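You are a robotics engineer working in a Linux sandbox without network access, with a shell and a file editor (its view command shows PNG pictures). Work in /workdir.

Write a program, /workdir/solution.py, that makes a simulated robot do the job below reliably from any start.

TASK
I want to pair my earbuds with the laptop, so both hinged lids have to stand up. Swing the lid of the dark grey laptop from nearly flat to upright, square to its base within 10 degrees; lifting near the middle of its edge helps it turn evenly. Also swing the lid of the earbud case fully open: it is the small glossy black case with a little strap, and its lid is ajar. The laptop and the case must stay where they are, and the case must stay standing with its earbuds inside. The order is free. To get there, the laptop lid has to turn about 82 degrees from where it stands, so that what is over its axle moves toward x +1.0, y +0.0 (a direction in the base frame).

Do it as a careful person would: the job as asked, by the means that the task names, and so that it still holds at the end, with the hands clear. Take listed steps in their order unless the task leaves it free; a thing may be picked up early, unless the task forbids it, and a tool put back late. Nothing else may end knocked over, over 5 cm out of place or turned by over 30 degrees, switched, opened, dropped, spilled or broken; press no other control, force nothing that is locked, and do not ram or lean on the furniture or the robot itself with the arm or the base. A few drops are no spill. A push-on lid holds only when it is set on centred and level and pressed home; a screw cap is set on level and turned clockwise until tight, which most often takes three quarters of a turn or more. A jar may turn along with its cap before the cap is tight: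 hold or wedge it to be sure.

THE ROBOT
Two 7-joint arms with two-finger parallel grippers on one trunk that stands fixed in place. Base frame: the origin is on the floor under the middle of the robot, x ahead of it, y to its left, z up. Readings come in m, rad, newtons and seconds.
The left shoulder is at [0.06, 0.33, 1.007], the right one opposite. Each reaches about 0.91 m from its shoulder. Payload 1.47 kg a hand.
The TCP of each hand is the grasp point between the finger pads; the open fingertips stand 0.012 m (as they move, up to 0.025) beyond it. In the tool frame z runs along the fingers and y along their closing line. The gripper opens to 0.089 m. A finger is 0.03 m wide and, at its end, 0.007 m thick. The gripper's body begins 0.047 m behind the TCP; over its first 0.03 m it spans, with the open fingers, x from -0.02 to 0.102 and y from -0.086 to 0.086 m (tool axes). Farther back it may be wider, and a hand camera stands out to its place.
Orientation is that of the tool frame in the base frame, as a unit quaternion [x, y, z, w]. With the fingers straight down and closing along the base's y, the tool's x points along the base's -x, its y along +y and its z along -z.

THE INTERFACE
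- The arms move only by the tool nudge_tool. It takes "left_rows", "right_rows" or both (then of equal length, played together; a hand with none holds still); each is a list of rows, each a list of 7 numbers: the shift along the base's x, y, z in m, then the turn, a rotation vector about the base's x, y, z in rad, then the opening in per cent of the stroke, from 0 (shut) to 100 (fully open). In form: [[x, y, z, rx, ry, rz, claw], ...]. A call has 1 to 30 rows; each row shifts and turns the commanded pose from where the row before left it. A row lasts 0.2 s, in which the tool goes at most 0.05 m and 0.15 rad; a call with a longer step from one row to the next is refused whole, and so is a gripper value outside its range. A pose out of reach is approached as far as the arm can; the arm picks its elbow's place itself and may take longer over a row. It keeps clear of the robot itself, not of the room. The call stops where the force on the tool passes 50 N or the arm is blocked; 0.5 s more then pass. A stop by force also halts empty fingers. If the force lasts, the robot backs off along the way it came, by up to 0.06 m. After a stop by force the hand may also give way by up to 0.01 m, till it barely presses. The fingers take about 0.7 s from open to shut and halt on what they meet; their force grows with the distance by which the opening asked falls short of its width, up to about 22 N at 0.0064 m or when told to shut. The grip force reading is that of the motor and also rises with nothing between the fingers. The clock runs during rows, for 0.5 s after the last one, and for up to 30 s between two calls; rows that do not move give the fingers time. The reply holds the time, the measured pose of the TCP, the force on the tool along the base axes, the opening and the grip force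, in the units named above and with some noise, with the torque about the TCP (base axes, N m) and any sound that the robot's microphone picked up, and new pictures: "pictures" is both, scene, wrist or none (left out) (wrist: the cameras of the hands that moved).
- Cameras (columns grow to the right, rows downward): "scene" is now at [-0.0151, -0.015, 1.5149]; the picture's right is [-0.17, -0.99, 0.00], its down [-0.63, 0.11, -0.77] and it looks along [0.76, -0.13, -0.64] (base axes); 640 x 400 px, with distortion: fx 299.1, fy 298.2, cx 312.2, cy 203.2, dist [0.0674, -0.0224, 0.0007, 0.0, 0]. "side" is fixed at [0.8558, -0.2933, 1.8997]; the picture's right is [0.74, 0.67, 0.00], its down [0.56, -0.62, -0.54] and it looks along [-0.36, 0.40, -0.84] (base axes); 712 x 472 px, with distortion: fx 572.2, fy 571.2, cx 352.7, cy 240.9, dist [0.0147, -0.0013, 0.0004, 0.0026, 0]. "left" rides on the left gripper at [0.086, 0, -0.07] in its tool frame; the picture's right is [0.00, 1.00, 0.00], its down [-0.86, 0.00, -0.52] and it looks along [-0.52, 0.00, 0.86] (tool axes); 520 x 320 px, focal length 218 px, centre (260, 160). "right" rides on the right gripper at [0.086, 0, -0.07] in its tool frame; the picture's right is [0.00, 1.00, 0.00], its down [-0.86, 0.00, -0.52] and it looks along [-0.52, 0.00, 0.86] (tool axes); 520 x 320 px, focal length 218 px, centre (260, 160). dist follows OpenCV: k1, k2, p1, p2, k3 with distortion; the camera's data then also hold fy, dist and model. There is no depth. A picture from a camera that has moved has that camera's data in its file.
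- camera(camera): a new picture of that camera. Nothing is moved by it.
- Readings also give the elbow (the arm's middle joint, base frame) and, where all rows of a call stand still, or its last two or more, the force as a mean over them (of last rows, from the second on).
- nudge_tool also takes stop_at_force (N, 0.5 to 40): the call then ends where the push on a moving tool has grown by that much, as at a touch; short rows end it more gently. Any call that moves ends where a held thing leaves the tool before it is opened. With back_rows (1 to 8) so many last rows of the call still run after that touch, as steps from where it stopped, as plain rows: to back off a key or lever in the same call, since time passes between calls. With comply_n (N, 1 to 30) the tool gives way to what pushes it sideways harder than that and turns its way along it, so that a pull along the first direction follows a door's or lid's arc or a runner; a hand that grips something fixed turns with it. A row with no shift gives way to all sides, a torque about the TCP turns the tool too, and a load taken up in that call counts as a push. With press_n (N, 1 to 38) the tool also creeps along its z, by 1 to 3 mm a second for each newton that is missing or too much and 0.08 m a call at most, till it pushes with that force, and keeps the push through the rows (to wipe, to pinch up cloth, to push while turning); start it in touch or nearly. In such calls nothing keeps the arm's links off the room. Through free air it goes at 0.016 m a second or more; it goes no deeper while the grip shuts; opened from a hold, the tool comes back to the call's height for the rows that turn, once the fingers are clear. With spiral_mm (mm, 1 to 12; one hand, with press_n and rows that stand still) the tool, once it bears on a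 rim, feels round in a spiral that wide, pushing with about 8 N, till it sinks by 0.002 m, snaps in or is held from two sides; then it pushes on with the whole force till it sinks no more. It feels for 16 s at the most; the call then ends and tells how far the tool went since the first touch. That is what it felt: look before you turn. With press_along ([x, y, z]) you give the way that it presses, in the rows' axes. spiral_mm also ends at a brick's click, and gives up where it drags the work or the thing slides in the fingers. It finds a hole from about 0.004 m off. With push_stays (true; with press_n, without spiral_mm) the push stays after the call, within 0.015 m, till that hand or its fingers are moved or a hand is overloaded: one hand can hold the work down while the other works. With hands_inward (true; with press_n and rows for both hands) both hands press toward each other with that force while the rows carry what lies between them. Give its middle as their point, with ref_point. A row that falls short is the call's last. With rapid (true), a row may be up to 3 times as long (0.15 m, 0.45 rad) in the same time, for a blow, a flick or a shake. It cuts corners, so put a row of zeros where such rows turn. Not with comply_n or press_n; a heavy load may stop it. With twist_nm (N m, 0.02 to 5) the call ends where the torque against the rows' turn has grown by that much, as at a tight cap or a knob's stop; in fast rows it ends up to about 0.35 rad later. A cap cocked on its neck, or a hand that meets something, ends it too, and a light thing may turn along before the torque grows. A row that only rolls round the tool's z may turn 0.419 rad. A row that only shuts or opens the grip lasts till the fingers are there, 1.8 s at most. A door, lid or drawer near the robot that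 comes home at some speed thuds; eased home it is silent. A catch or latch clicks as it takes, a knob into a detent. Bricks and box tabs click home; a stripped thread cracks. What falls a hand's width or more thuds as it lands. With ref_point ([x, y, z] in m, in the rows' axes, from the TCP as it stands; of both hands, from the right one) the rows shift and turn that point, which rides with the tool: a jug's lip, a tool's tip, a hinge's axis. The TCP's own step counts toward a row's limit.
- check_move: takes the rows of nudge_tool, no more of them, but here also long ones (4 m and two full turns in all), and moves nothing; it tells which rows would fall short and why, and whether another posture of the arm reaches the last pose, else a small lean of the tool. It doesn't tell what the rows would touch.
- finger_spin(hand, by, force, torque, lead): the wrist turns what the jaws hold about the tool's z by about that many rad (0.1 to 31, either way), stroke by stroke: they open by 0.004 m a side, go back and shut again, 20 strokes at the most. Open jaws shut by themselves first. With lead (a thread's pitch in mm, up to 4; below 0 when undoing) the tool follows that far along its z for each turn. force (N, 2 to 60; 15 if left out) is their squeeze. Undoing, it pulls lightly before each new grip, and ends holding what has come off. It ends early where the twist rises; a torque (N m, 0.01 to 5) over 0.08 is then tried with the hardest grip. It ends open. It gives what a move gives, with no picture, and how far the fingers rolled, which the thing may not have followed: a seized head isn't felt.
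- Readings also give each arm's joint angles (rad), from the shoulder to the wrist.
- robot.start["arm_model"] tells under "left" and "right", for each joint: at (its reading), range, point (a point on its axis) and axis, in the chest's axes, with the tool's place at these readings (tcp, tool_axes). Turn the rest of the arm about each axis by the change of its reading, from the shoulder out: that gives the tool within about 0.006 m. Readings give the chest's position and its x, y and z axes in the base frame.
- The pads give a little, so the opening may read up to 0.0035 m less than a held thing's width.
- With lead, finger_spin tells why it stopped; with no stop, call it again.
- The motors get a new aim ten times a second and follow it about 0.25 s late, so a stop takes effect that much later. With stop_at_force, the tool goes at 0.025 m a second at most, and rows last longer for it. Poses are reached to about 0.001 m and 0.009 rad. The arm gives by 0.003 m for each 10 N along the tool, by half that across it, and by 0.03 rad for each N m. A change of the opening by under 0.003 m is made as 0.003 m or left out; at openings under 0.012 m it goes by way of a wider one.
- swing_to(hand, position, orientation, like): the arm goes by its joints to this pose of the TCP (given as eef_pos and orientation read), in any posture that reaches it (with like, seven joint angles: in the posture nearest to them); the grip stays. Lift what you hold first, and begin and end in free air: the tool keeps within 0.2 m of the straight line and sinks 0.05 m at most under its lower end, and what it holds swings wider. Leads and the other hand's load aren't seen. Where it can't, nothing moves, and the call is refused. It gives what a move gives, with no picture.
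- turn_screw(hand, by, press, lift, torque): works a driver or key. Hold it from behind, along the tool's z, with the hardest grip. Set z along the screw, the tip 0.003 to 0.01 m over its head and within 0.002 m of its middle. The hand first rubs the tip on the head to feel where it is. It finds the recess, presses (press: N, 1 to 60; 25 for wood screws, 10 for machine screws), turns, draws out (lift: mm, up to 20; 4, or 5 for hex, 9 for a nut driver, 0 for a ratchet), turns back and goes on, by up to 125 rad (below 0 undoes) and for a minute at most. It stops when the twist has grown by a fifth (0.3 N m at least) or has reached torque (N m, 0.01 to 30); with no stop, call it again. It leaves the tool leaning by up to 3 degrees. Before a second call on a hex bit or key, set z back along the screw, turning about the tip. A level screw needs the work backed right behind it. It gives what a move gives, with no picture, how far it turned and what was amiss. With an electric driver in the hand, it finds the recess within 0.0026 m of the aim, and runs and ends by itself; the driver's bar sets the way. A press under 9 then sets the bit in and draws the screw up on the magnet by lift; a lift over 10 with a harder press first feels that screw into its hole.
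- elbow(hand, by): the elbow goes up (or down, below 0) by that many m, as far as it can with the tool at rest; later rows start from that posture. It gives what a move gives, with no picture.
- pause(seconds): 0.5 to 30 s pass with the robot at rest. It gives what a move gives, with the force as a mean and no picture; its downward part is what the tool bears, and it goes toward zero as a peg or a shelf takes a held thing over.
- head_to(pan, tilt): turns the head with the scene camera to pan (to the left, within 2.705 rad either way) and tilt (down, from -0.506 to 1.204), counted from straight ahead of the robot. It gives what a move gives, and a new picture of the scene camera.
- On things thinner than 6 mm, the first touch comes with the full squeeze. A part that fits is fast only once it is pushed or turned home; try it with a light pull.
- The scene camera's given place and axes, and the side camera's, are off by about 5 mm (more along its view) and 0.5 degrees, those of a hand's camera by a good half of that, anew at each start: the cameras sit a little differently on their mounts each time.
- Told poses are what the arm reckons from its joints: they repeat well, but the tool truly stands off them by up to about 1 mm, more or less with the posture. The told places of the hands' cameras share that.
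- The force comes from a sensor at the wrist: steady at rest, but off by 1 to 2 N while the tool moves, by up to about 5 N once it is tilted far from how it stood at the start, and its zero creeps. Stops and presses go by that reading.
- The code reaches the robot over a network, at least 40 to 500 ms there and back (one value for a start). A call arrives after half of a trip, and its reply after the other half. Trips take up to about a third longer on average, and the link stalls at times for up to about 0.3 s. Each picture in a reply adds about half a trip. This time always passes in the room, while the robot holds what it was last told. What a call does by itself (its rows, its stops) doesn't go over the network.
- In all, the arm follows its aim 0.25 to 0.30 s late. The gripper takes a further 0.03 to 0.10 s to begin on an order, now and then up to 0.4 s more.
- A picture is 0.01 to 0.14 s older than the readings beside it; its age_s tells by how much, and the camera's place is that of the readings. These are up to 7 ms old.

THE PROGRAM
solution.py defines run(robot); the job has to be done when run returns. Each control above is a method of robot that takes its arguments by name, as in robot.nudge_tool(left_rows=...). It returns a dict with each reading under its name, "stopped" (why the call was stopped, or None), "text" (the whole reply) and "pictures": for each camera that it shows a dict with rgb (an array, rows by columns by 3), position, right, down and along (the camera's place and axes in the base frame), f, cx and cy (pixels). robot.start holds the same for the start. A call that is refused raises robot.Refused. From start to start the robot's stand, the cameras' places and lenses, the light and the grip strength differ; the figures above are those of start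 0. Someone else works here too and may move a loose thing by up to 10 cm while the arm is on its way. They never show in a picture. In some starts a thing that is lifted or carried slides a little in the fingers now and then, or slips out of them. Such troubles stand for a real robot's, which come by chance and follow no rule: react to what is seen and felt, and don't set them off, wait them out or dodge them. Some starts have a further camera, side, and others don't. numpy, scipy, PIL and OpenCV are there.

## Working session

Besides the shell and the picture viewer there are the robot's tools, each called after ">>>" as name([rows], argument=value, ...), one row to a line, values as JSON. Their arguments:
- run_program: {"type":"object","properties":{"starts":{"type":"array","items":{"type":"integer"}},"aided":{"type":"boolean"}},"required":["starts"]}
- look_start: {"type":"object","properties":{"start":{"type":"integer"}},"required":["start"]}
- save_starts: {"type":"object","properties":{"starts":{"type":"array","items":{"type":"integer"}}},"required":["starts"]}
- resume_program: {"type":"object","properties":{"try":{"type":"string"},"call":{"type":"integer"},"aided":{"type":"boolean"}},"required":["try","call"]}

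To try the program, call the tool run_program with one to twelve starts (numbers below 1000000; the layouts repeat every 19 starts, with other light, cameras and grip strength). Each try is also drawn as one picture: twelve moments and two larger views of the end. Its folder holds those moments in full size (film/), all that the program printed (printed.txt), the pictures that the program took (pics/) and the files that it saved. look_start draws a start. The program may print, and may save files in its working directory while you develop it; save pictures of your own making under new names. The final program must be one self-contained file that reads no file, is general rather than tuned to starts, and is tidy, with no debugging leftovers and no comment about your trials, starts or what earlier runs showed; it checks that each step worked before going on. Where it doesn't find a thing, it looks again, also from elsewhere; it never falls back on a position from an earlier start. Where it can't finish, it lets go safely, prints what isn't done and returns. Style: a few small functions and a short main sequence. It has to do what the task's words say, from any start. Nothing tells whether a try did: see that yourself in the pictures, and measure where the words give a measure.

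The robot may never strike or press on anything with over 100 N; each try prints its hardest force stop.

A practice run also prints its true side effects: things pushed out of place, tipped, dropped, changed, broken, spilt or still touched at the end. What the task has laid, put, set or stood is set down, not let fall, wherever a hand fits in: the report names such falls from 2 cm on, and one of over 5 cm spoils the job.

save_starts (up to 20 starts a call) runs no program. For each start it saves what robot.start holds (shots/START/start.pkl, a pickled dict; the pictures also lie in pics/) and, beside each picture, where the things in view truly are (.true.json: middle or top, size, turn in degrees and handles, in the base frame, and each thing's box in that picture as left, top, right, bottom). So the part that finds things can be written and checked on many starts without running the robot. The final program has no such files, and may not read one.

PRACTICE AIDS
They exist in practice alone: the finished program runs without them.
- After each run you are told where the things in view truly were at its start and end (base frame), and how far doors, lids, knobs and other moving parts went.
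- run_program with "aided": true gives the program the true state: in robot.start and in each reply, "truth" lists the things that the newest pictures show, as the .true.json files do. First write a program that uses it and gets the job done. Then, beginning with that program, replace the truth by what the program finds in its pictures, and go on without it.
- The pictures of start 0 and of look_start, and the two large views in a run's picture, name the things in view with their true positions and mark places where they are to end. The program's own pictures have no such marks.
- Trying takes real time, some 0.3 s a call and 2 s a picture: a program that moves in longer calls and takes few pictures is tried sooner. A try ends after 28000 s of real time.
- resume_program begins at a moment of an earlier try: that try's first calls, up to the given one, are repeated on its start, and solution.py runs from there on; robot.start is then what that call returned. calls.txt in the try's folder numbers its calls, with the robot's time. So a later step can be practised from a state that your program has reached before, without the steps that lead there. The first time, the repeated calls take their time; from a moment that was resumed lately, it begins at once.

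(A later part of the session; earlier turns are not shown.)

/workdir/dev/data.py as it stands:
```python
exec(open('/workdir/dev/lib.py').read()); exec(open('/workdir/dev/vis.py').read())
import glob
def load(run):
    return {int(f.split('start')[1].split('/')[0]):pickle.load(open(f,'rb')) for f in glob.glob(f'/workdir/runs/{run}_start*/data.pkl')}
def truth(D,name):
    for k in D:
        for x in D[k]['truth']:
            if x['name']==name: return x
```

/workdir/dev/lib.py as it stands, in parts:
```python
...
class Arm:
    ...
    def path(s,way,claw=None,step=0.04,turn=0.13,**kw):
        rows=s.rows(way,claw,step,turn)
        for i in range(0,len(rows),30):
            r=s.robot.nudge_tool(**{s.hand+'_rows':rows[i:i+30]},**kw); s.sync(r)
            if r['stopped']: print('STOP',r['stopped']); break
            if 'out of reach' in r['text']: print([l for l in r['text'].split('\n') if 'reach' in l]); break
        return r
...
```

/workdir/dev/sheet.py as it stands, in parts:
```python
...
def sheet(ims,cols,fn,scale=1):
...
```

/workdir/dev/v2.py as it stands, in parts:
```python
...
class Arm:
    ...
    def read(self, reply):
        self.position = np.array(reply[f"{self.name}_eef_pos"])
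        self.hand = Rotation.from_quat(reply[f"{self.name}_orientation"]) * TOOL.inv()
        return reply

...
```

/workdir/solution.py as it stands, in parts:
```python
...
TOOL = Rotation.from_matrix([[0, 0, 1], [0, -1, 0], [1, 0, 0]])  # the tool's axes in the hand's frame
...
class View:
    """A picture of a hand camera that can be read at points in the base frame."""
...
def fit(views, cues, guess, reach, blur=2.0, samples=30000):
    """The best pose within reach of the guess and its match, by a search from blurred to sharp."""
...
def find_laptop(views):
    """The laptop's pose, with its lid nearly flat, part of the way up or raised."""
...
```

```bash
cd /workdir && cat -n solution.py
```

```text
     1	"""Stands up the lid of the laptop, then swings the lid of the earbud case fully open.
     2	
     3	Both things are found by fitting a model to the pictures of the hand cameras. A model is a list
     4	of cues: pairs of points on the thing, of which the first looks lighter (or warmer in colour)
     5	than the second. A thing's pose is [x, y, z, yaw, lean, pitch, lid], in m and degrees. Its frame
     6	lies in the middle of its hinge, with x to its back, y along the hinge and z up. A hand's frame
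     7	lies at the TCP, with x along the fingers and z toward the camera.
     8	"""
     9	from collections import namedtuple
    10	
    11	import cv2
    12	import numpy as np
    13	from scipy.ndimage import gaussian_filter, maximum_filter
    14	from scipy.spatial.transform import Rotation
    15	
    16	TOOL = Rotation.from_matrix([[0, 0, 1], [0, -1, 0], [1, 0, 0]])  # the tool's axes in the hand's frame
    17	CAMERA = (-0.07, 0, 0.086)
    18	SHUT_TIP = (0.0245, 0, 0.015)  # upper edge of the shut fingertips
    19	ELBOW_UP = [0.1, -0.4, 0, 2.3, 0, 0.3, 0]
    20	ELBOW_UP_ROLLED = [0.45, 0.1, 0, 2.1, 0, -0.2, -1.57]
    21	# Where the left camera looks over the desk from (x, y, z, the hand's yaw and pitch); the right one mirrors it.
    22	STATIONS = [(0.34, 0.25, 1.34, -20, 24), (0.37, 0.20, 1.38, -8, 28), (0.33, 0.33, 1.37, -24, 24),
    23	            (0.40, 0.29, 1.36, -30, 27)]
    24	UPRIGHT, UPRIGHT_SLACK = 90, 6
    25	CASE_OPEN = 88
    26	
    27	Cue = namedtuple("Cue", "layer on_lid contrast weight pairs")
    28	
    29	
    30	class Trouble(Exception):
    31	    """A step did not work."""
    32	
    33	
    34	# ---------------------------------------------------------------- models (in mm)
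    35	
    36	def cue(layer, on_lid, contrast, weight, *pairs):
    37	    return Cue(layer, on_lid, contrast, weight, np.concatenate(pairs, axis=1) / 1000)
    38	
    39	
    40	def edge(start, end, to_light, count=8):
    41	    points = np.linspace(start, end, count)
    42	    return np.array([points + to_light, points - to_light])
    43	
    44	
    45	def streak(start, end, across, count=8):
    46	    points = np.linspace(start, end, count)
    47	    return np.concatenate([[points, points + across], [points, points - across]], axis=1)
    48	
    49	
    50	def speck(point, *across):
    51	    return np.concatenate([streak(point, point, step, 1) for step in across], axis=1)
    52	
    53	
    54	def panel(near, far, half):
    55	    """The border of a dark rectangle, from near to far in front of the hinge."""
    56	    sides = [edge((-near - 10, s * half, 0), (10 - far, s * half, 0), (0, 4 * s, 0)) for s in (1, -1)]
    57	    ends = [edge((-x, 10 - half, 0), (-x, half - 10, 0), (out, 0, 0)) for x, out in ((near, 4), (far, -4))]
    58	    return np.concatenate(sides + ends, axis=1)
    59	
    60	
    61	def oval(centre, deep, wide, to_light, angles=range(8, 180, 15), roundness=1.0):
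    62	    """The border of an oval, at these angles to either side of its front."""
    63	    t = np.radians([sign * angle for angle in angles for sign in (1, -1)])
    64	    shape = np.column_stack([-np.cos(t), np.sin(t), 0 * t])
    65	    shape = np.sign(shape) * np.abs(shape) ** roundness
    66	    return np.array([centre + shape * (deep + gap, wide + gap, 0) for gap in (to_light, -to_light)])
    67	
    68	
    69	FINGER_SCREWS = [cue("light", False, 0.32, 1, *[oval((-27, y, 21), r, r, gap) for y in (9, -9)
    70	                                                for r, gap in ((4.05, 0.55), (2.95, -0.55))])]
    71	
    72	BASE_FRONT = [cue("warm", False, 0.12, 1, edge((-248, -160, -12), (-248, 160, -12), (5, 0, 0))),
    73	              cue("light", False, 0.15, 1, streak((-245.3, -160, -1), (-245.3, 160, -1), (3, 0, 3)))]
    74	LID_FRONT = cue("light", True, 0.15, 1, streak((-244.5, -160, 3.6), (-244.5, 160, 3.6), (3, 0, 3)))
    75	LID_OUTLINE = cue("warm", True, 0.12, 2, edge((4, -160, 5), (4, 160, 5), (-5, 0, 0)),
    76	                  *[edge((-15, s * 180, 3), (-230, s * 180, 3), (0, -4 * s, 0)) for s in (1, -1)])
    77	LOGO = cue("light", True, 0.3, 1, oval((-106, 17.5, 6), 15.5, 15.5, 3.5, range(15, 180, 30)))
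    78	TRACKPAD = cue("light", False, 0.3, 1, panel(157, 225, 60))
    79	KEYS = cue("warm", False, 0.2, 1, panel(27, 135, 145))
    80	SCREEN = cue("warm", True, 0.6, 3, panel(15, 227, 166))
    81	LAPTOP_LOW = BASE_FRONT + [LID_FRONT, LID_OUTLINE, LOGO]
    82	LAPTOP_RAISED = BASE_FRONT + [TRACKPAD, KEYS, SCREEN]
    83	LAPTOP_GAP = BASE_FRONT + [LID_FRONT, TRACKPAD]
    84	
    85	EAR_TIPS = [cue("light", False, 0.5, 0.5, speck((-13, y, 5.3), (0, 4, 0), (6, 0, 0))) for y in (6, -2.6)]
    86	CASE_RIM = cue("light", False, 0.5, 3, oval((-11.6, 0, 0.9), 10.7, 27.5, 1.3, (2, 5, 35, 45, 55, 65, 75, 85), 0.53))
    87	CASE_LAMP = cue("light", False, 0.2, 1, speck((-24.4, 0, -11), (0, 2.5, 0), (0, 0, 3)))
    88	BUD_LETTERS = cue("light", False, 0.5, 1, *[speck((-19.5, y, 2.3), (0, 3, 0), (2, 0, 2)) for y in (14.8, -11.5)])
    89	CASE_LIP = cue("light", True, 0.2, 1, streak((-25, -9, 2), (-25, 9, 2), (0, 0, 2), 5))
    90	CASE_LID_EDGE = cue("light", True, 0.5, 1, *[edge((-23.7, s * 20, 0.5), (-22, s * 25, 0.5), (0, 0, 1.3), 3)
    91	                                             for s in (1, -1)])
    92	CASE_LID_HOLLOW = cue("light", True, 0.3, 1, oval((-11.6, 0, 0), 10.7, 27, 1.3, range(4, 80, 10), 0.53))
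    93	CASE_AJAR = [CASE_RIM, CASE_LAMP, BUD_LETTERS, CASE_LIP, CASE_LID_EDGE]
    94	CASE_RAISED = [CASE_RIM, CASE_LAMP, BUD_LETTERS, CASE_LIP, CASE_LID_HOLLOW]
    95	
    96	
    97	# ---------------------------------------------------------------- seeing
    98	
    99	def turn(axes, *degrees):
   100	    return Rotation.from_euler(axes, degrees if len(axes) > 1 else degrees[0], degrees=True)
   101	
   102	
   103	def frame_of(pose):
   104	    return turn("ZXY", *pose[3:6])
   105	
   106	
   107	class View:
   108	    """A picture of a hand camera that can be read at points in the base frame."""
   109	
   110	    def __init__(self, picture):
   111	        self.origin = np.array(picture["position"], float)
   112	        self.axes = np.array([picture[name] for name in ("right", "down", "along")], float)
   113	        self.focal, self.centre = picture["f"], np.array([picture["cx"], picture["cy"]]) - 0.5
   114	        self.rgb, self.blurred = np.float32(picture["rgb"]), {}
   115	
   116	    def sample(self, layer, blur, points):
   117	        if blur not in self.blurred:
   118	            logs = np.log(cv2.GaussianBlur(self.rgb, (0, 0), blur) + 8)
   119	            self.blurred[blur] = {"light": logs.mean(axis=2), "warm": logs[..., 0] - logs[..., 2]}
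   120	        local = (points - self.origin) @ self.axes.T
   121	        pixels = self.centre + self.focal * local[..., :2] / np.maximum(local[..., 2:], 1e-3)
   122	        return cv2.remap(self.blurred[blur][layer], np.float32(pixels), None, cv2.INTER_LINEAR, borderValue=np.nan)
   123	
   124	
   125	def match(views, cues, poses, blur=0.8):
   126	    """How well the views show the cues at each of the poses: 1 at best, about 0 by chance."""
   127	    poses = np.atleast_2d(poses)
   128	    body = Rotation.from_euler("ZXY", poses[:, 3:6], degrees=True)
   129	    axes = [part.inv().as_matrix() for part in (body, body * Rotation.from_euler("y", poses[:, 6:], degrees=True))]
   130	    scores = []
   131	    for c in cues:
   132	        light, dark = (poses[:, None, :3] + points @ axes[c.on_lid] for points in c.pairs)
   133	        steps = np.array([view.sample(c.layer, blur, light) - view.sample(c.layer, blur, dark) for view in views])
   134	        scores.append(np.nan_to_num(np.tanh(steps * blur / c.contrast)).mean(axis=(0, 2)))
   135	    return np.average(scores, axis=0, weights=[c.weight for c in cues])
   136	
   137	
   138	def fit(views, cues, guess, reach, blur=2.0, samples=30000):
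   139	    """The best pose within reach of the guess and its match, by a search from blurred to sharp."""
   140	    rng, guess, reach = np.random.default_rng(0), np.array(guess, float), np.array(reach, float)
   141	    poses = guess + reach * rng.uniform(-1, 1, (samples, 7))
   142	    for k in range(26):
   143	        scores = match(views, cues, poses, max(round(blur * 0.9 ** k, 1), 0.8))
   144	        best = poses[np.argsort(-scores)[:max(20, int(samples / 60 * 0.75 ** k))]]
   145	        parents, a, b = best[rng.integers(len(best), size=(3, max(400, 8 * len(best))))]
   146	        noise = reach * rng.normal(size=parents.shape) * 0.08 * 0.85 ** k
   147	        children = parents + noise + (a - b) * rng.uniform(size=(len(parents), 1)) ** 2
   148	        poses = np.vstack([best, np.clip(children, guess - reach, guess + reach)])
   149	    return best[0], scores.max()
   150	
   151	
   152	def find_laptop(views):
   153	    """The laptop's pose, with its lid nearly flat, part of the way up or raised."""
   154	    fits = [fit(views, cues, (0.8, 0, 0.92, 0, 0, 0, lid), (0.2, 0.3, 0.12, 25, 0, 0, span), blur=4)
   155	            for cues, lid, span in ((LAPTOP_LOW, 8, 0), (LAPTOP_LOW, 30, 18), (LAPTOP_RAISED, 75, 35))]
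   156	    laptop, score = max(fits, key=lambda found: found[1])
   157	    if score < 0.3:
   158	        raise Trouble("the laptop is not to be seen")
   159	    return laptop
   160	
   161	
   162	def case_candidates(views, laptop):
   163	    """Places of small things that stand alone beside or before the laptop, the most case-like first."""
   164	    back, side = np.mgrid[-0.34:0.03:0.005, -0.6:0.6:0.005]
   165	    places = laptop[:3] + np.dstack([back, side, 0 * back + 0.028]) @ frame_of(laptop).inv().as_matrix()
   166	    details = [np.abs(view.sample("light", 0.8, places) - view.sample("light", 4, places)) for view in views]
   167	    busy = np.nan_to_num(np.fmin.reduce([gaussian_filter(np.nan_to_num(d), 2.5) + 0 * d for d in details]))
   168	    ring = np.abs(np.hypot(*np.mgrid[-14:15, -14:15]) - 13) < 0.5
   169	    alone = busy / (cv2.filter2D(busy, -1, ring / ring.sum()) + 0.03)
   170	    peaks = (alone == maximum_filter(alone, 15)) & (alone > 1) & ((np.abs(side) > 0.2) | (back < -0.27))
   171	    rated = [(lone * fit(views, CASE_AJAR, (*place, 0, 0, 0, 30), (0.03, 0.03, 0.01, 35, 22, 0, 0), 1.5, 6000)[1] ** 2, place)
   172	             for lone, place in sorted(zip(alone[peaks], places[peaks]), key=lambda pair: -pair[0])[:8]]
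   173	    return [place for _, place in sorted(rated, key=lambda pair: -pair[0])]
   174	
   175	
   176	# ---------------------------------------------------------------- moving
   177	
   178	def holding(point, at, hand):
   179	    """The hand pose (position, rotation) that puts this point of the hand at that place."""
   180	    return at - hand.apply(point), hand
   181	
   182	
   183	class Arm:
   184	    def __init__(self, robot, name):
   185	        self.robot, self.name, self.side = robot, name, 1 if name == "left" else -1
   186	        self.shoulder = np.array([0.06, 0.33 * self.side, 1.007])
   187	        self.claw, self.mount_errors = 100, []
   188	        self.read(robot.start)
   189	
   190	    def read(self, reply):
   191	        self.position = np.array(reply[f"{self.name}_eef_pos"])
   192	        self.hand = Rotation.from_quat(reply[f"{self.name}_orientation"]) * TOOL.inv()
   193	        return reply
   194	
   195	    def bearing(self, place):
   196	        return np.degrees(np.arctan2(*(place - self.shoulder)[1::-1]))
   197	
   198	    def rows(self, poses, step, twist):
   199	        rows, (position, hand) = [], (self.position, self.hand)
   200	        for goal, goal_hand in poses:
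   201	            shift, swivel = goal - position, (goal_hand * hand.inv()).as_rotvec()
   202	            count = int(max(np.linalg.norm(shift) / step, np.linalg.norm(swivel) / twist)) + 1
   203	            rows += [[*(shift / count).tolist(), *(swivel / count).tolist(), self.claw]] * count
   204	            position, hand = goal, goal_hand
   205	        return rows
   206	
   207	    def move(self, *poses, step=0.04, twist=0.12, **options):
   208	        """Goes through the poses in straight lines, and checks that the hand has arrived."""
   209	        rows = self.rows(poses, step, twist)
   210	        for first in range(0, len(rows), 30):
   211	            reply = self.read(self.robot.nudge_tool(**{f"{self.name}_rows": rows[first:first + 30]}, **options))
   212	            if reply["stopped"] or "out of reach" in reply["text"]:
   213	                raise Trouble(f"the {self.name} hand was stopped: {reply['stopped'] or 'out of reach'}")
   214	        if np.linalg.norm(self.position - poses[-1][0]) > 0.006:
   215	            raise Trouble(f"the {self.name} hand has not arrived")
   216	
   217	    def swing(self, pose, like):
   218	        """Goes to a pose in free air by the joints, into a known posture."""
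   219	        reply = self.read(self.robot.swing_to(hand=self.name, position=pose[0].tolist(), like=like,
   220	                                              orientation=(pose[1] * TOOL).as_quat().tolist()))
   221	        if reply["stopped"]:
   222	            raise Trouble(f"the {self.name} arm was stopped: {reply['stopped']}")
   223	
   224	    def grip(self, claw):
   225	        if claw != self.claw:
   226	            self.claw = claw
   227	            self.move((self.position, self.hand))
   228	
   229	    def withdraw(self):
   230	        """Draws the fingers straight out of wherever they are, then lifts them into free air."""
   231	        back = self.position - self.hand.apply((0.1, 0, 0))
   232	        self.move((back, self.hand), (back + (0, 0, 0.08), self.hand), step=0.015)
   233	
   234	    def look(self):
   235	        """A view of the hand's camera. The screws of the shut fingers show how the camera really sits."""
   236	        self.read(self.robot.pause(seconds=0.5))
   237	        view = View(self.robot.camera(camera=self.name)["pictures"][self.name])
   238	        if self.claw == 0:
   239	            told = [*self.position, *self.hand.as_euler("ZXY", degrees=True), 0]
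   240	            seen, score = fit([view], FINGER_SCREWS, told, [0.014] * 3 + [0] * 4, blur=1.2)
   241	            if score > 0.4:
   242	                self.mount_errors.append(self.hand.inv().apply(seen[:3] - self.position))
   243	        if self.mount_errors:
   244	            view.origin -= self.hand.apply(np.median(self.mount_errors, axis=0))
   245	        return view
   246	
   247	
   248	def survey(arms, attempt):
   249	    """Both cameras' views over the desk; each attempt looks from another place."""
   250	    x, y, z, yaw, pitch = STATIONS[attempt % len(STATIONS)]
   251	    for arm in arms:
   252	        arm.swing(holding(CAMERA, np.array([x, y * arm.side, z]), turn("ZY", yaw * arm.side, pitch)), ELBOW_UP)
   253	        arm.grip(0)
   254	    return [arm.look() for arm in arms]
   255	
   256	
   257	def nearest(arms, place):
   258	    return min(arms, key=lambda arm: np.linalg.norm(place[:3] - arm.shoulder))
   259	
   260	
   261	# ---------------------------------------------------------------- the laptop
   262	
   263	def under_lid(arm, laptop, angle, radius=0.226):
   264	    """The open hand's pose with the pad of its lower finger under the middle of the lid's edge."""
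   265	    tip = laptop[:3] + (frame_of(laptop) * turn("y", angle)).apply((-radius, 0, 0))
   266	    pitch = np.interp(angle, (10, 90), (30, 8))
   267	    slew = np.degrees(np.arctan(np.tan(np.radians(arm.bearing(tip) - laptop[3])) * np.cos(np.radians(pitch))))
   268	    hand = turn("ZYZ", laptop[3], pitch, slew) * turn("x", 90 * arm.side)
   269	    return holding((0.012, -0.0445 * arm.side, -0.015), tip, hand)
   270	
   271	
   272	def lift_laptop_lid(arm, laptop, views):
   273	    """Slides one finger under the lid's edge and carries the lid along its arc."""
   274	    entry = max(laptop[6] / 2, laptop[6] - 5)
   275	    before, hand = under_lid(arm, laptop, entry, 0.276)
   276	    arm.swing((before + (-0.02, 0, 0.135), hand), ELBOW_UP_ROLLED)
   277	    arm.grip(100)
   278	    arm.move((before + (0, 0, 0.006), hand))
   279	    near = arm.look()
   280	    laptop, _ = fit(views + [near], LAPTOP_LOW + [TRACKPAD], laptop, (0.008, 0.008, 0.008, 2, 0, 0, 2), samples=4000)
   281	    print("near", laptop.round(4), match([near], LAPTOP_GAP, laptop))
   282	    if match([near], LAPTOP_GAP, laptop)[0] < 0.25:
   283	        raise Trouble("the laptop is no longer where it was seen")
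   284	    entry = max(laptop[6] / 2, laptop[6] - 5)
   285	    arm.move(under_lid(arm, laptop, entry, 0.276), under_lid(arm, laptop, entry), step=0.005, stop_at_force=4)
   286	    arm.move(*[under_lid(arm, laptop, angle) for angle in np.linspace(entry, UPRIGHT, 18)[1:]], step=0.012)
   287	
   288	
   289	def open_laptop(arms, attempt):
   290	    """One attempt at the laptop; ends with the lid measured upright."""
   291	    views = survey(arms, attempt)
   292	    laptop = find_laptop(views)
   293	    print("laptop", laptop.round(4))
   294	    if laptop[6] < UPRIGHT - UPRIGHT_SLACK:
   295	        arm = nearest(arms, laptop)
   296	        try:
   297	            lift_laptop_lid(arm, laptop, views)
   298	        finally:
   299	            arm.withdraw()
   300	        laptop = find_laptop(survey(arms, attempt))
   301	    if abs(laptop[6] - UPRIGHT) > UPRIGHT_SLACK:
   302	        raise Trouble(f"it stands at {laptop[6]:.0f} degrees")
   303	    return laptop[6]
   304	
   305	
   306	# ---------------------------------------------------------------- the earbud case
   307	
   308	def at_case(case, back, up, pitch):
   309	    """The shut hand's pose with the upper edge of its fingertips at this place in the case's frame."""
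   310	    return holding(SHUT_TIP, case[:3] + frame_of(case).apply((back, 0, up)), frame_of(case) * turn("y", pitch))
   311	
   312	
   313	def inspect_case(arm, place):
   314	    """Looks at a place from the left and the right; gives the case's pose, or None, and the views."""
   315	    yaw = arm.bearing(place)
   316	    poses = [holding(CAMERA, place - turn("ZY", yaw + aside, 54).apply((0.22, 0, 0)), turn("ZY", yaw, 52))
   317	             for aside in (30, -30)]
   318	    arm.swing((poses[0][0] + (0, 0, 0.07), poses[0][1]), ELBOW_UP)
   319	    views = []
   320	    for pose in poses:
   321	        arm.move(pose)
   322	        views.append(arm.look())
   323	    arm.withdraw()
   324	    fits = [fit(views, cues, (*place, 0, 0, 0, lid), (0.03, 0.03, 0.012, 40, 25, 0, span), blur=3)
   325	            for cues, lid, span in ((CASE_AJAR, 30, 10), (CASE_RAISED, 80, 25))]
   326	    print("inspect", [(c.round(4), round(q, 2)) for c, q in fits])
   327	    case, score = max(fits, key=lambda found: found[1])
   328	    return (case if score > 0.4 else None), views
   329	
   330	
   331	def swing_case_lid(arm, case, views):
   332	    """Puts the fingertips' edge into the gap under the lid and sweeps the lid round to its stop."""
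   333	    arm.move(at_case(case, -0.095, 0.04, 52))
   334	    arm.move(at_case(case, -0.09, 0.004, 52), stop_at_force=8)
   335	    near, cues = arm.look(), CASE_AJAR if case[6] < 50 else CASE_RAISED
   336	    case, _ = fit(views + [near] * 2, cues, case, (0.004, 0.004, 0.004, 4, 4, 0, 5), blur=1.2, samples=4000)
   337	    print("near", case.round(4), match([near], cues, case))
   338	    if match([near], cues, case)[0] < 0.4:
   339	        raise Trouble("the case is no longer where it was seen")
   340	    radius = 0.0185
   341	    arc = [at_case(case, -radius * np.cos(np.radians(angle)), radius * np.sin(np.radians(angle)), np.clip(angle, 52, 72))
   342	           for angle in (23, *range(30, 96, 5))]
   343	    arm.move(at_case(case, -0.03, 0.007, 52), arc[0], step=0.003)
   344	    arm.move(*arc[1:], at_case(case, 0.007, radius, 72), step=0.002, twist=0.05)
   345	    arm.move(at_case(case, -0.004, radius, 72), step=0.001)
   346	
   347	
   348	def open_case(arms, attempt):
   349	    """One attempt at the earbud case; ends with the lid measured fully open."""
   350	    views = survey(arms, attempt)
   351	    for place in case_candidates(views, find_laptop(views))[:2]:
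   352	        arm = nearest(arms, place)
   353	        case, views = inspect_case(arm, place)
   354	        if case is not None:
   355	            break
   356	    else:
   357	        raise Trouble("the case is not to be seen")
   358	    if case[6] < CASE_OPEN:
   359	        try:
   360	            swing_case_lid(arm, case, views)
   361	        finally:
   362	            arm.withdraw()
   363	        case, views = inspect_case(arm, case[:3])
   364	    if case is None or case[6] < CASE_OPEN:
   365	        raise Trouble("it is not seen standing fully open")
   366	    print("tips", [match(views, [tip], case) for tip in EAR_TIPS])
   367	    if min(match(views, [tip], case)[0] for tip in EAR_TIPS) < 0.2:
   368	        print("An earbud is not to be seen in its place in the case.")
   369	    return case[6]
   370	
   371	
   372	# ---------------------------------------------------------------- the job
   373	
   374	def run(robot):
   375	    arms = [Arm(robot, "left"), Arm(robot, "right")]
   376	    for name, job in (("laptop's lid", open_laptop), ("earbud case's lid", open_case)):
   377	        for attempt in range(len(STATIONS)):
   378	            try:
   379	                print(f"The {name} stands at {job(arms, attempt):.0f} degrees.")
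   380	                break
   381	            except (Trouble, robot.Refused) as trouble:
   382	                print(f"The {name}: {trouble}.")
   383	        else:
   384	            print(f"Not done: the {name} is not open.")
```

```bash
cd /workdir && ls . dev runs shots | head -120
```

```text
.:
dev
pics
runs
shots
solution.py
start0

dev:
base.py
data.py
e1.py
e2.py
e3.py
e4.py
e5.py
e6.py
e7.py
kin.py
lib.py
per.py
per2.py
sh.pkl
sheet.py
t1.py
t10.py
t11.py
t12.py
t13.py
t14.py
t2.py
t3.py
t4.py
t5.py
t6.py
t7.py
t8.py
t9.py
v1.py
v2.py
vis.py

runs:
002_start1
003_start1
004_start1
005_start1
006_start1
007_start0
008_start0
008_start1
009_start0
009_start1
010_start0
011_start0
011_start1
011_start2
011_start3
012_start10
012_start11
012_start12
012_start13
012_start14
012_start15
012_start4
012_start5
012_start6
012_start7
012_start8
012_start9
013_start0
013_start1
013_start2
014_start20
014_start21
014_start22
014_start23
014_start24
014_start25
014_start26
014_start27
014_start28
014_start29
014_start30
014_start31

shots:
0
1
10
11
12
13
14
15
16
17
18
2
3
4
5
6
7
8
9
```

```bash
cd /workdir && ls runs/014_start25 runs/014_start25/film runs/014_start25/pics && cat runs/014_start25/printed.txt && cat runs/014_start25/calls.txt | cut -c1-200 && cat dev/base.py dev/vis.py dev/sheet.py
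```

```text
runs/014_start25:
calls.txt
film
film.png
pics
printed.txt
solution.py

runs/014_start25/film:
00_0s.png
01_13s.png
02_26s.png
03_35s.png
04_47s.png
05_61s.png
06_79s.png
07_90s.png
08_104s.png
09_112s.png
10_127s.png
11_137s.png

runs/014_start25/pics:
000_left.json
000_left.png
000_right.json
000_right.png
000_scene.json
000_scene.png
000_side.json
000_side.png
008_left.json
008_left.png
011_right.json
011_right.png
017_right.json
017_right.png
030_left.json
030_left.png
032_right.json
032_right.png
037_left.json
037_left.png
039_right.json
039_right.png
044_left.json
044_left.png
048_left.json
048_left.png
055_left.json
055_left.png
058_left.json
058_left.png
065_left.json
065_left.png
076_left.json
076_left.png
079_left.json
079_left.png
laptop [ 0.8522 -0.0486  0.9422  0.0671  0.      0.      8.    ]
near [ 0.8509 -0.049   0.9431  0.1005  0.      0.      8.4679] [0.55198766]
The laptop's lid stands at 87 degrees.
inspect [(array([  0.4916,   0.1066,   0.9658,  27.1853, -17.0066,   0.    ,
        32.9515]), np.float64(0.29)), (array([  0.4916,   0.1059,   0.9651,  29.9201, -14.058 ,   0.    ,
        79.231 ]), np.float64(0.27))]
inspect [(array([  0.7111,   0.283 ,   0.9737,  -0.4112, -17.5648,   0.    ,
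        32.4786]), np.float64(0.75)), (array([  0.7111,   0.2828,   0.9736,  -0.947 , -18.0747,   0.    ,
        56.7227]), np.float64(0.66))]
near [ 7.11000e-01  2.83100e-01  9.73800e-01  8.70000e-03 -1.74898e+01
  0.00000e+00  3.28709e+01] [0.83704948]
inspect [(array([  0.7119,   0.2831,   0.9733,   0.0727, -16.863 ,   0.    ,
        32.2116]), np.float64(0.68)), (array([  0.7118,   0.283 ,   0.9735,  -0.4092, -17.1679,   0.    ,
        93.8353]), np.float64(0.87))]
tips [array([0.87272584]), array([0.97588873])]
The earbud case's lid stands at 94 degrees.
1 5.8 s swing_to
2 7.4 s nudge_tool
3 13.1 s swing_to
4 14.7 s nudge_tool
5 16.0 s pause
6 16.2 s camera
7 18.3 s pause
8 18.6 s camera
9 26.4 s swing_to
10 28.2 s nudge_tool
11 29.9 s nudge_tool
12 31.1 s pause
13 31.4 s camera
14 35.1 s nudge_tool
15 41.9 s nudge_tool
16 43.5 s nudge_tool
17 47.1 s nudge_tool
18 48.1 s swing_to
19 50.9 s swing_to
20 52.5 s nudge_tool
21 53.8 s pause
22 54.1 s camera
23 56.0 s pause
24 56.3 s camera
25 60.6 s swing_to
26 61.6 s swing_to
27 62.8 s pause
28 63.1 s camera
29 65.1 s pause
30 65.4 s camera
31 73.6 s swing_to
32 74.9 s nudge_tool
33 76.1 s pause
34 76.4 s camera
35 78.7 s nudge_tool
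36 79.9 s pause
37 80.2 s camera
38 84.3 s nudge_tool
39 87.3 s swing_to
40 88.5 s nudge_tool
41 89.7 s pause
42 90.0 s camera
43 92.5 s nudge_tool
44 93.7 s pause
45 94.0 s camera
46 98.1 s nudge_tool
47 101.3 s nudge_tool
48 103.6 s nudge_tool
49 104.9 s pause
50 105.2 s camera
51 112.0 s nudge_tool
52 117.4 s nudge_tool
53 120.6 s nudge_tool
54 124.0 s nudge_tool
55 126.1 s swing_to
56 127.3 s nudge_tool
57 128.5 s pause
58 128.8 s camera
59 131.2 s nudge_tool
60 132.5 s pause
61 132.8 s camera
62 136.8 s nudge_tool
exec(open('/workdir/dev/sheet.py').read()); exec(open('/workdir/dev/per2.py').read())
import time
DD=load('012'); SH=pickle.load(open('/workdir/dev/sh.pkl','rb'))
def V(s,k): return View(DD[s][k],SH[s]['r' if k in('survey_r','lap0','lap_pre_r','open_r','open_r2') else 'l'])
def rect(s,k,o,ex,ey,xs,ys,layer,blur=0.5):
    P=o+np.asarray(xs)[None,:,None]*ex+np.asarray(ys)[:,None,None]*ey
    return V(s,k).sample(layer,blur,P)
def grid(im,xs,ys,step,lo,hi,scale=1):
    g=np.clip((np.nan_to_num(im,nan=lo)-lo)/(hi-lo),0,1); g=np.repeat((g*255).astype(np.uint8)[...,None],3,2)
    g=cv2.resize(g,None,fx=scale,fy=scale,interpolation=cv2.INTER_CUBIC)
    for ax,vals in((1,xs),(0,ys)):
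        for i,v in enumerate(vals):
            if abs(v/step-round(v/step))<1e-6:
                p=int((i+0.5)*scale)
                if ax: cv2.line(g,(p,0),(p,8),(255,255,0)); cv2.putText(g,str(int(round(v*1000))),(p-10,20),0,0.35,(255,255,0))
                else: cv2.line(g,(0,p),(8,p),(255,255,0)); cv2.putText(g,str(int(round(v*1000))),(10,p+4),0,0.35,(255,255,0))
    return g
def tpose(s,name,k=None):
    x=truth(DD[s] if k is None else {k:DD[s][k]},name); a=unit(x['axis'])
    return np.array([*x['pivot'],np.degrees(np.arctan2(-a[0],a[1])),np.degrees(np.arcsin(a[2])),0,x['now']])
def err(p,t): 
    e=p-t; e[:3]*=1000; return e.round(1)
np.set_printoptions(linewidth=200,precision=2)
import json, cv2
from PIL import Image
def loadpic(base):
    c=json.load(open(base+'.json'))
    for k in('position','right','down','along'): c[k]=np.array(c[k])
    c['rgb']=np.array(Image.open(base+'.png').convert('RGB')); return c
def ray(c,uv):
    return unit(c['along']+c['right']*(uv[0]-c['cx'])/c['f']+c['down']*(uv[1]-c['cy'])/c['f'])
def proj(c,P):
    d=np.asarray(P)-c['position']; z=d@c['along']
    return np.stack([c['cx']+c['f']*(d@c['right'])/z,c['cy']+c['f']*(d@c['down'])/z],-1)
def tri(obs):
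    A=np.zeros((3,3));b=np.zeros(3)
    for c,uv in obs:
        d=ray(c,uv); M=np.eye(3)-np.outer(d,d); A+=M; b+=M@c['position']
    P=np.linalg.solve(A,b)
    return P,[ (proj(c,P)-uv).round(1).tolist() for c,uv in obs]
exec(open('/workdir/dev/data.py').read())
import sys
def sheet(ims,cols,fn,scale=1):
    h=max(i.shape[0] for i in ims); w=max(i.shape[1] for i in ims)
    rows=(len(ims)+cols-1)//cols
    S=np.zeros((rows*h,cols*w,3),np.uint8)
    for k,i in enumerate(ims):
        S[k//cols*h:k//cols*h+i.shape[0],k%cols*w:k%cols*w+i.shape[1]]=i
    if scale!=1: S=cv2.resize(S,None,fx=scale,fy=scale,interpolation=cv2.INTER_CUBIC)
    Image.fromarray(S).save(fn)
```

View /workdir/start0/pics/000_side.png

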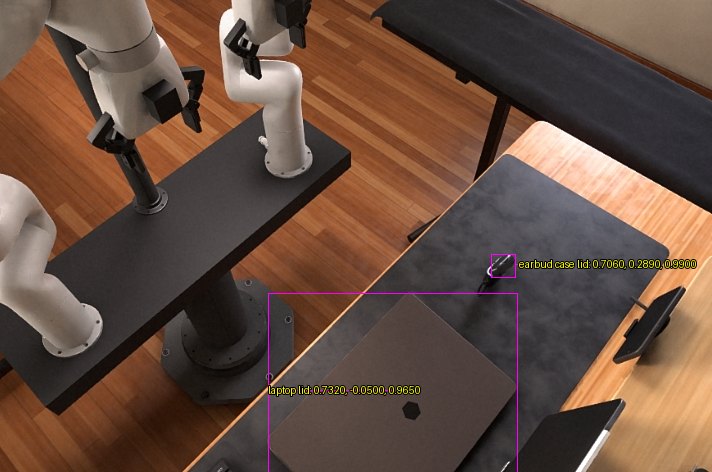

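View /workdir/runs/014_start25/film.png

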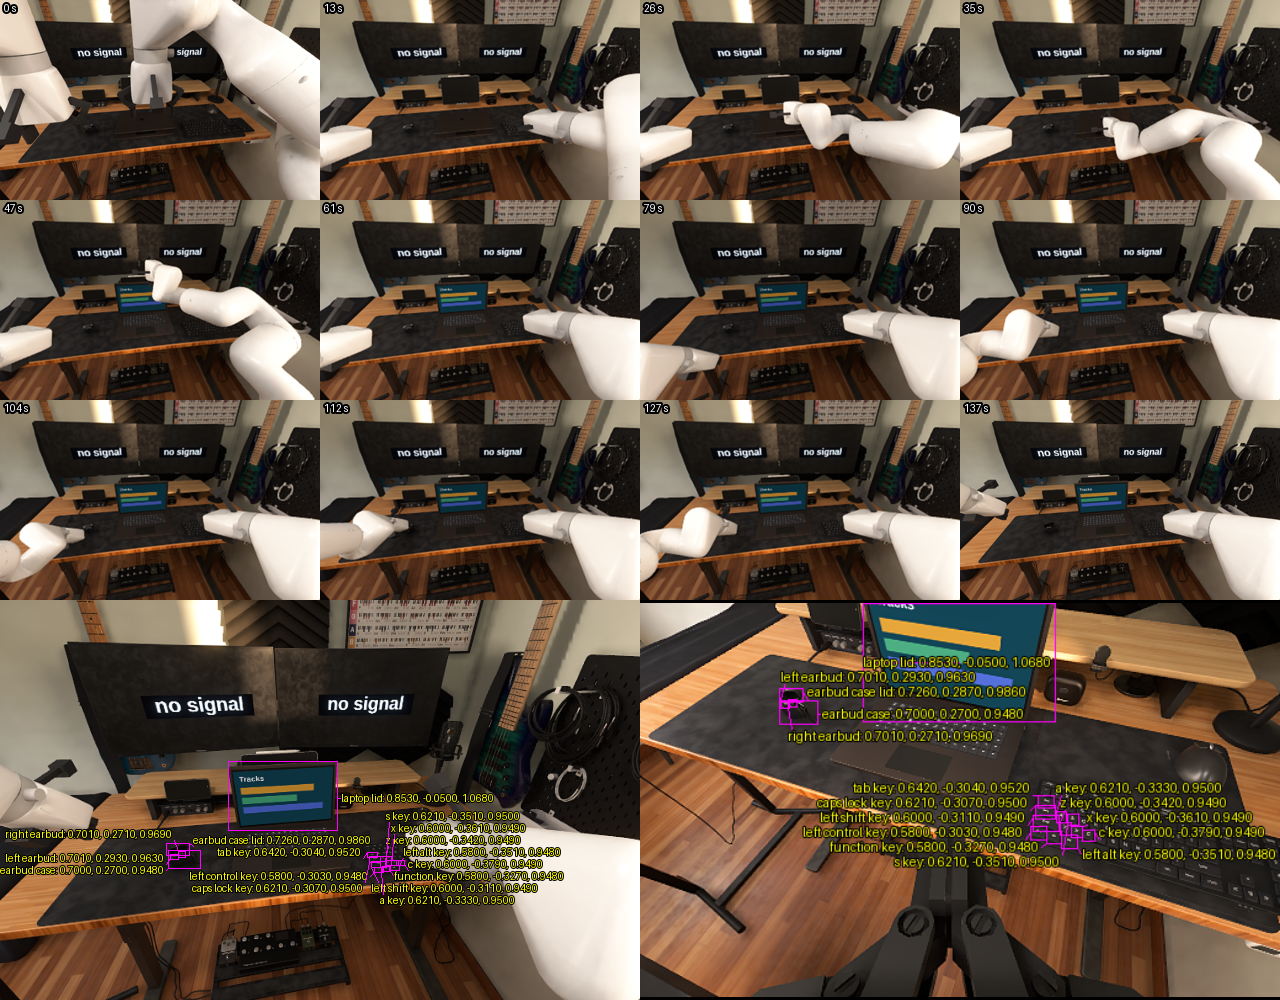

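```bash
cd /workdir && cat > dev/h1.py <<'EOF'
exec(open('/workdir/dev/sheet.py').read())
import glob
ims=[np.array(Image.open(f).convert('RGB')) for f in ['runs/014_start25/pics/037_left.png','runs/014_start25/pics/039_right.png','runs/014_start25/pics/044_left.png','runs/014_start25/pics/048_left.png']]
sheet(ims,2,'dev/h1.png',1.5)
EOF
python dev/h1.py
```

```text
(no output)
```

View /workdir/dev/h1.png

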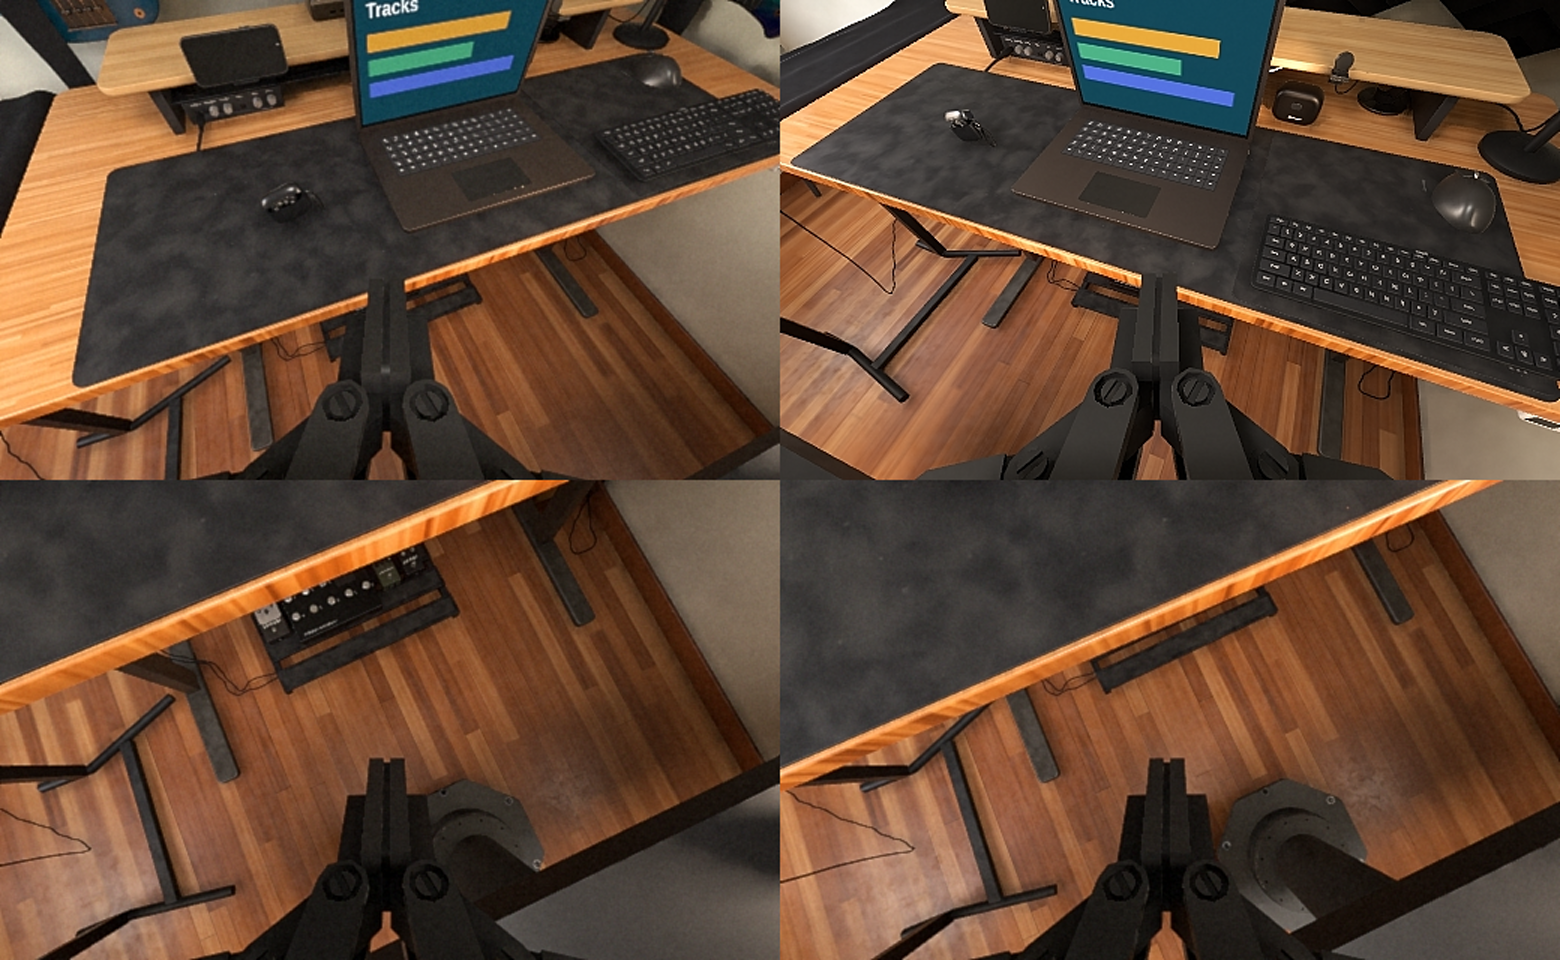

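```bash
cd /workdir && cat > dev/h2.py <<'EOF'
import sys,glob,json,pickle,re
sys.path.insert(0,'/workdir')
import numpy as np
from PIL import Image
import solution as S
def loadpic(base):
    c=json.load(open(base+'.json'))
    c['rgb']=np.array(Image.open(base+'.png').convert('RGB')); return c
def view(base):
    p=loadpic(base); v=S.View(p)
    # hand pose from the camera's told pose
    a,r,d=v.axes[2],v.axes[0],v.axes[1]
    cam=np.array([[0,1,0],[-0.857,0,-0.515],[-0.515,0,0.857]])
    T=S.Rotation.from_matrix(np.linalg.solve(cam,v.axes).T)
    hand=T*S.TOOL.inv(); pos=v.origin-hand.apply(S.CAMERA)
    return v,hand,pos
if __name__=='__main__':
    print(json.load(open('runs/014_start25/pics/037_left.json')))
    out={}
    for d in sorted(glob.glob('runs/014_start*')):
        f=sorted(x[:-4] for x in glob.glob(d+'/pics/*.png') if '/000_' not in x)
        print(d,[x.split('/')[-1] for x in f][:8])
EOF
python dev/h2.py; nproc
```

```text
{'position': [0.3407, 0.2494, 1.341], 'right': [-0.3448, -0.9387, 0.002], 'down': [-0.7712, 0.2821, -0.5708], 'along': [0.5352, -0.1984, -0.8211], 'f': 217.7, 'cx': 260.0, 'cy': 160.0, 'age_s': 0.051}
runs/014_start20 ['008_left', '010_right', '016_right', '029_left', '031_right', '036_left', '038_right', '043_left']
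runs/014_start21 ['008_left', '010_right', '016_right', '029_left', '031_right', '036_left', '038_right', '043_left']
runs/014_start22 ['008_left', '011_right', '017_right', '030_left', '032_right', '037_left', '040_right', '045_left']
runs/014_start23 ['008_left', '011_right', '017_right', '030_left', '033_right', '038_left', '040_right', '045_left']
runs/014_start24 ['008_left', '010_right', '016_right', '029_left', '031_right', '036_left', '038_right', '043_left']
runs/014_start25 ['008_left', '011_right', '017_right', '030_left', '032_right', '037_left', '039_right', '044_left']
runs/014_start26 ['008_left', '010_right', '016_right', '029_left', '031_right', '036_left', '038_right', '043_left']
runs/014_start27 ['008_left', '010_right', '016_right', '029_left', '031_right', '036_left', '038_right', '043_left']
runs/014_start28 ['008_left', '010_right', '016_right', '029_left', '031_right', '036_left', '038_right', '043_left']
runs/014_start29 ['008_left', '011_right', '018_right', '030_left', '033_right', '038_left', '041_right', '046_left']
runs/014_start30 ['008_left', '010_right', '016_right', '029_left', '031_right', '036_left', '038_right', '043_left']
runs/014_start31 ['008_left', '010_right', '017_right', '030_left', '033_right', '038_left', '040_right', '045_left']
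2
```

```bash
cd /workdir && cat > dev/h2.py <<'EOF'
import sys,glob,json,pickle,re
sys.path.insert(0,'/workdir')
import numpy as np
from PIL import Image
import solution as S
def loadpic(base):
    c=json.load(open(base+'.json'))
    c['rgb']=np.array(Image.open(base+'.png').convert('RGB')); return c
def calibrated(base):
    v=S.View(loadpic(base))
    s,c=np.sin(np.radians(31.2)),np.cos(np.radians(31.2))
    cam=np.array([[0,1,0],[-c,0,-s],[-s,0,c]])
    T=S.Rotation.from_matrix(np.linalg.solve(cam,v.axes).T)
    hand=T*S.TOOL.inv(); pos=v.origin-hand.apply(S.CAMERA)
    told=[*pos,*hand.as_euler("ZXY",degrees=True),0]
    seen,score=S.fit([v],S.FINGER_SCREWS,told,[0.014]*3+[0]*4,blur=1.2)
    v.origin-=seen[:3]-pos
    return v,score,hand.inv().apply(seen[:3]-pos)
def pics(d): return sorted(x[:-4] for x in glob.glob(d+'/pics/*.png') if '/000_' not in x)
if __name__=='__main__':
    out={}
    for d in sorted(glob.glob('runs/014_start*')):
        f=pics(d)
        r=[calibrated(x) for x in f[5:7]]
        views=[x[0] for x in r]
        lap=S.find_laptop(views)
        print(d,[(round(x[1],2),(x[2]*1000).round(1)) for x in r],lap.round(3),flush=True)
        for v in views: v.blurred={}
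        out[d]=(views,lap)
    pickle.dump(out,open('dev/h2.pkl','wb'))
EOF
time python dev/h2.py
```

```text
runs/014_start20 [(np.float64(0.7), array([ 2.3,  1.1, -3.3])), (np.float64(0.82), array([-5. , -0.1,  2.3]))] [ 0.751 -0.1    0.943 -0.11   0.     0.    89.036]
runs/014_start21 [(np.float64(0.74), array([ 5.6, -0.3, -1.1])), (np.float64(0.8), array([ 1.2, -1.7, -0.6]))] [ 0.805 -0.101  0.945 -0.365  0.     0.    89.245]
runs/014_start22 [(np.float64(0.64), array([-0.4,  1. , -0.9])), (np.float64(0.76), array([1.5, 1.9, 2.7]))] [ 8.5200e-01 -4.8000e-02  9.4300e-01 -2.1700e-01  0.0000e+00  0.0000e+00
  8.7542e+01]
runs/014_start23 [(np.float64(0.76), array([ 0. , -1.5,  2.8])), (np.float64(0.83), array([2. , 0.1, 1.5]))] [ 7.5300e-01 -1.0300e-01  9.4800e-01  5.3000e-02  0.0000e+00  0.0000e+00
  8.8777e+01]
runs/014_start24 [(np.float64(0.76), array([-0.5,  0.2,  1.6])), (np.float64(0.81), array([-5.8, -1.6,  0.1]))] [ 0.801 -0.098  0.947  0.111  0.     0.    88.064]
runs/014_start25 [(np.float64(0.65), array([-2.6,  0.8,  1. ])), (np.float64(0.84), array([ 1.2,  3.5, -0. ]))] [ 8.520e-01 -5.000e-02  9.450e-01  2.070e-01  0.000e+00  0.000e+00
  8.751e+01]
runs/014_start26 [(np.float64(0.77), array([ 0. , -0.1, -0.2])), (np.float64(0.77), array([ 3.1, -0.3, -2.3]))] [ 0.754 -0.102  0.946 -0.39   0.     0.    90.541]
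runs/014_start27 [(np.float64(0.71), array([ 1. ,  0.3, -0.4])), (np.float64(0.88), array([-2.1,  0.2, -0.2]))] [ 0.802 -0.101  0.947 -0.119  0.     0.    89.146]
runs/014_start28 [(np.float64(0.61), array([ 3.9, -2.6, -2.9])), (np.float64(0.79), array([-3.7,  0.9,  1.6]))] [ 0.75  -0.099  0.947 -0.225  0.     0.    87.965]
runs/014_start29 [(np.float64(0.73), array([ 0.7,  2.2, -3.4])), (np.float64(0.68), array([ 1.8, -0.2, -1.2]))] [ 0.803 -0.1    0.947  0.17   0.     0.    89.423]
runs/014_start30 [(np.float64(0.5), array([ 1.7,  0.2, -2.2])), (np.float64(0.75), array([-1.5,  2.4, -3.8]))] [ 0.75  -0.102  0.946 -0.164  0.     0.    88.622]
runs/014_start31 [(np.float64(0.69), array([0.1, 2.3, 0.4])), (np.float64(0.76), array([-1. ,  0.2,  4.2]))] [ 0.805 -0.097  0.945  0.102  0.     0.    89.055]
real	0m46.673s
user	0m43.270s
sys	0m5.072s
```

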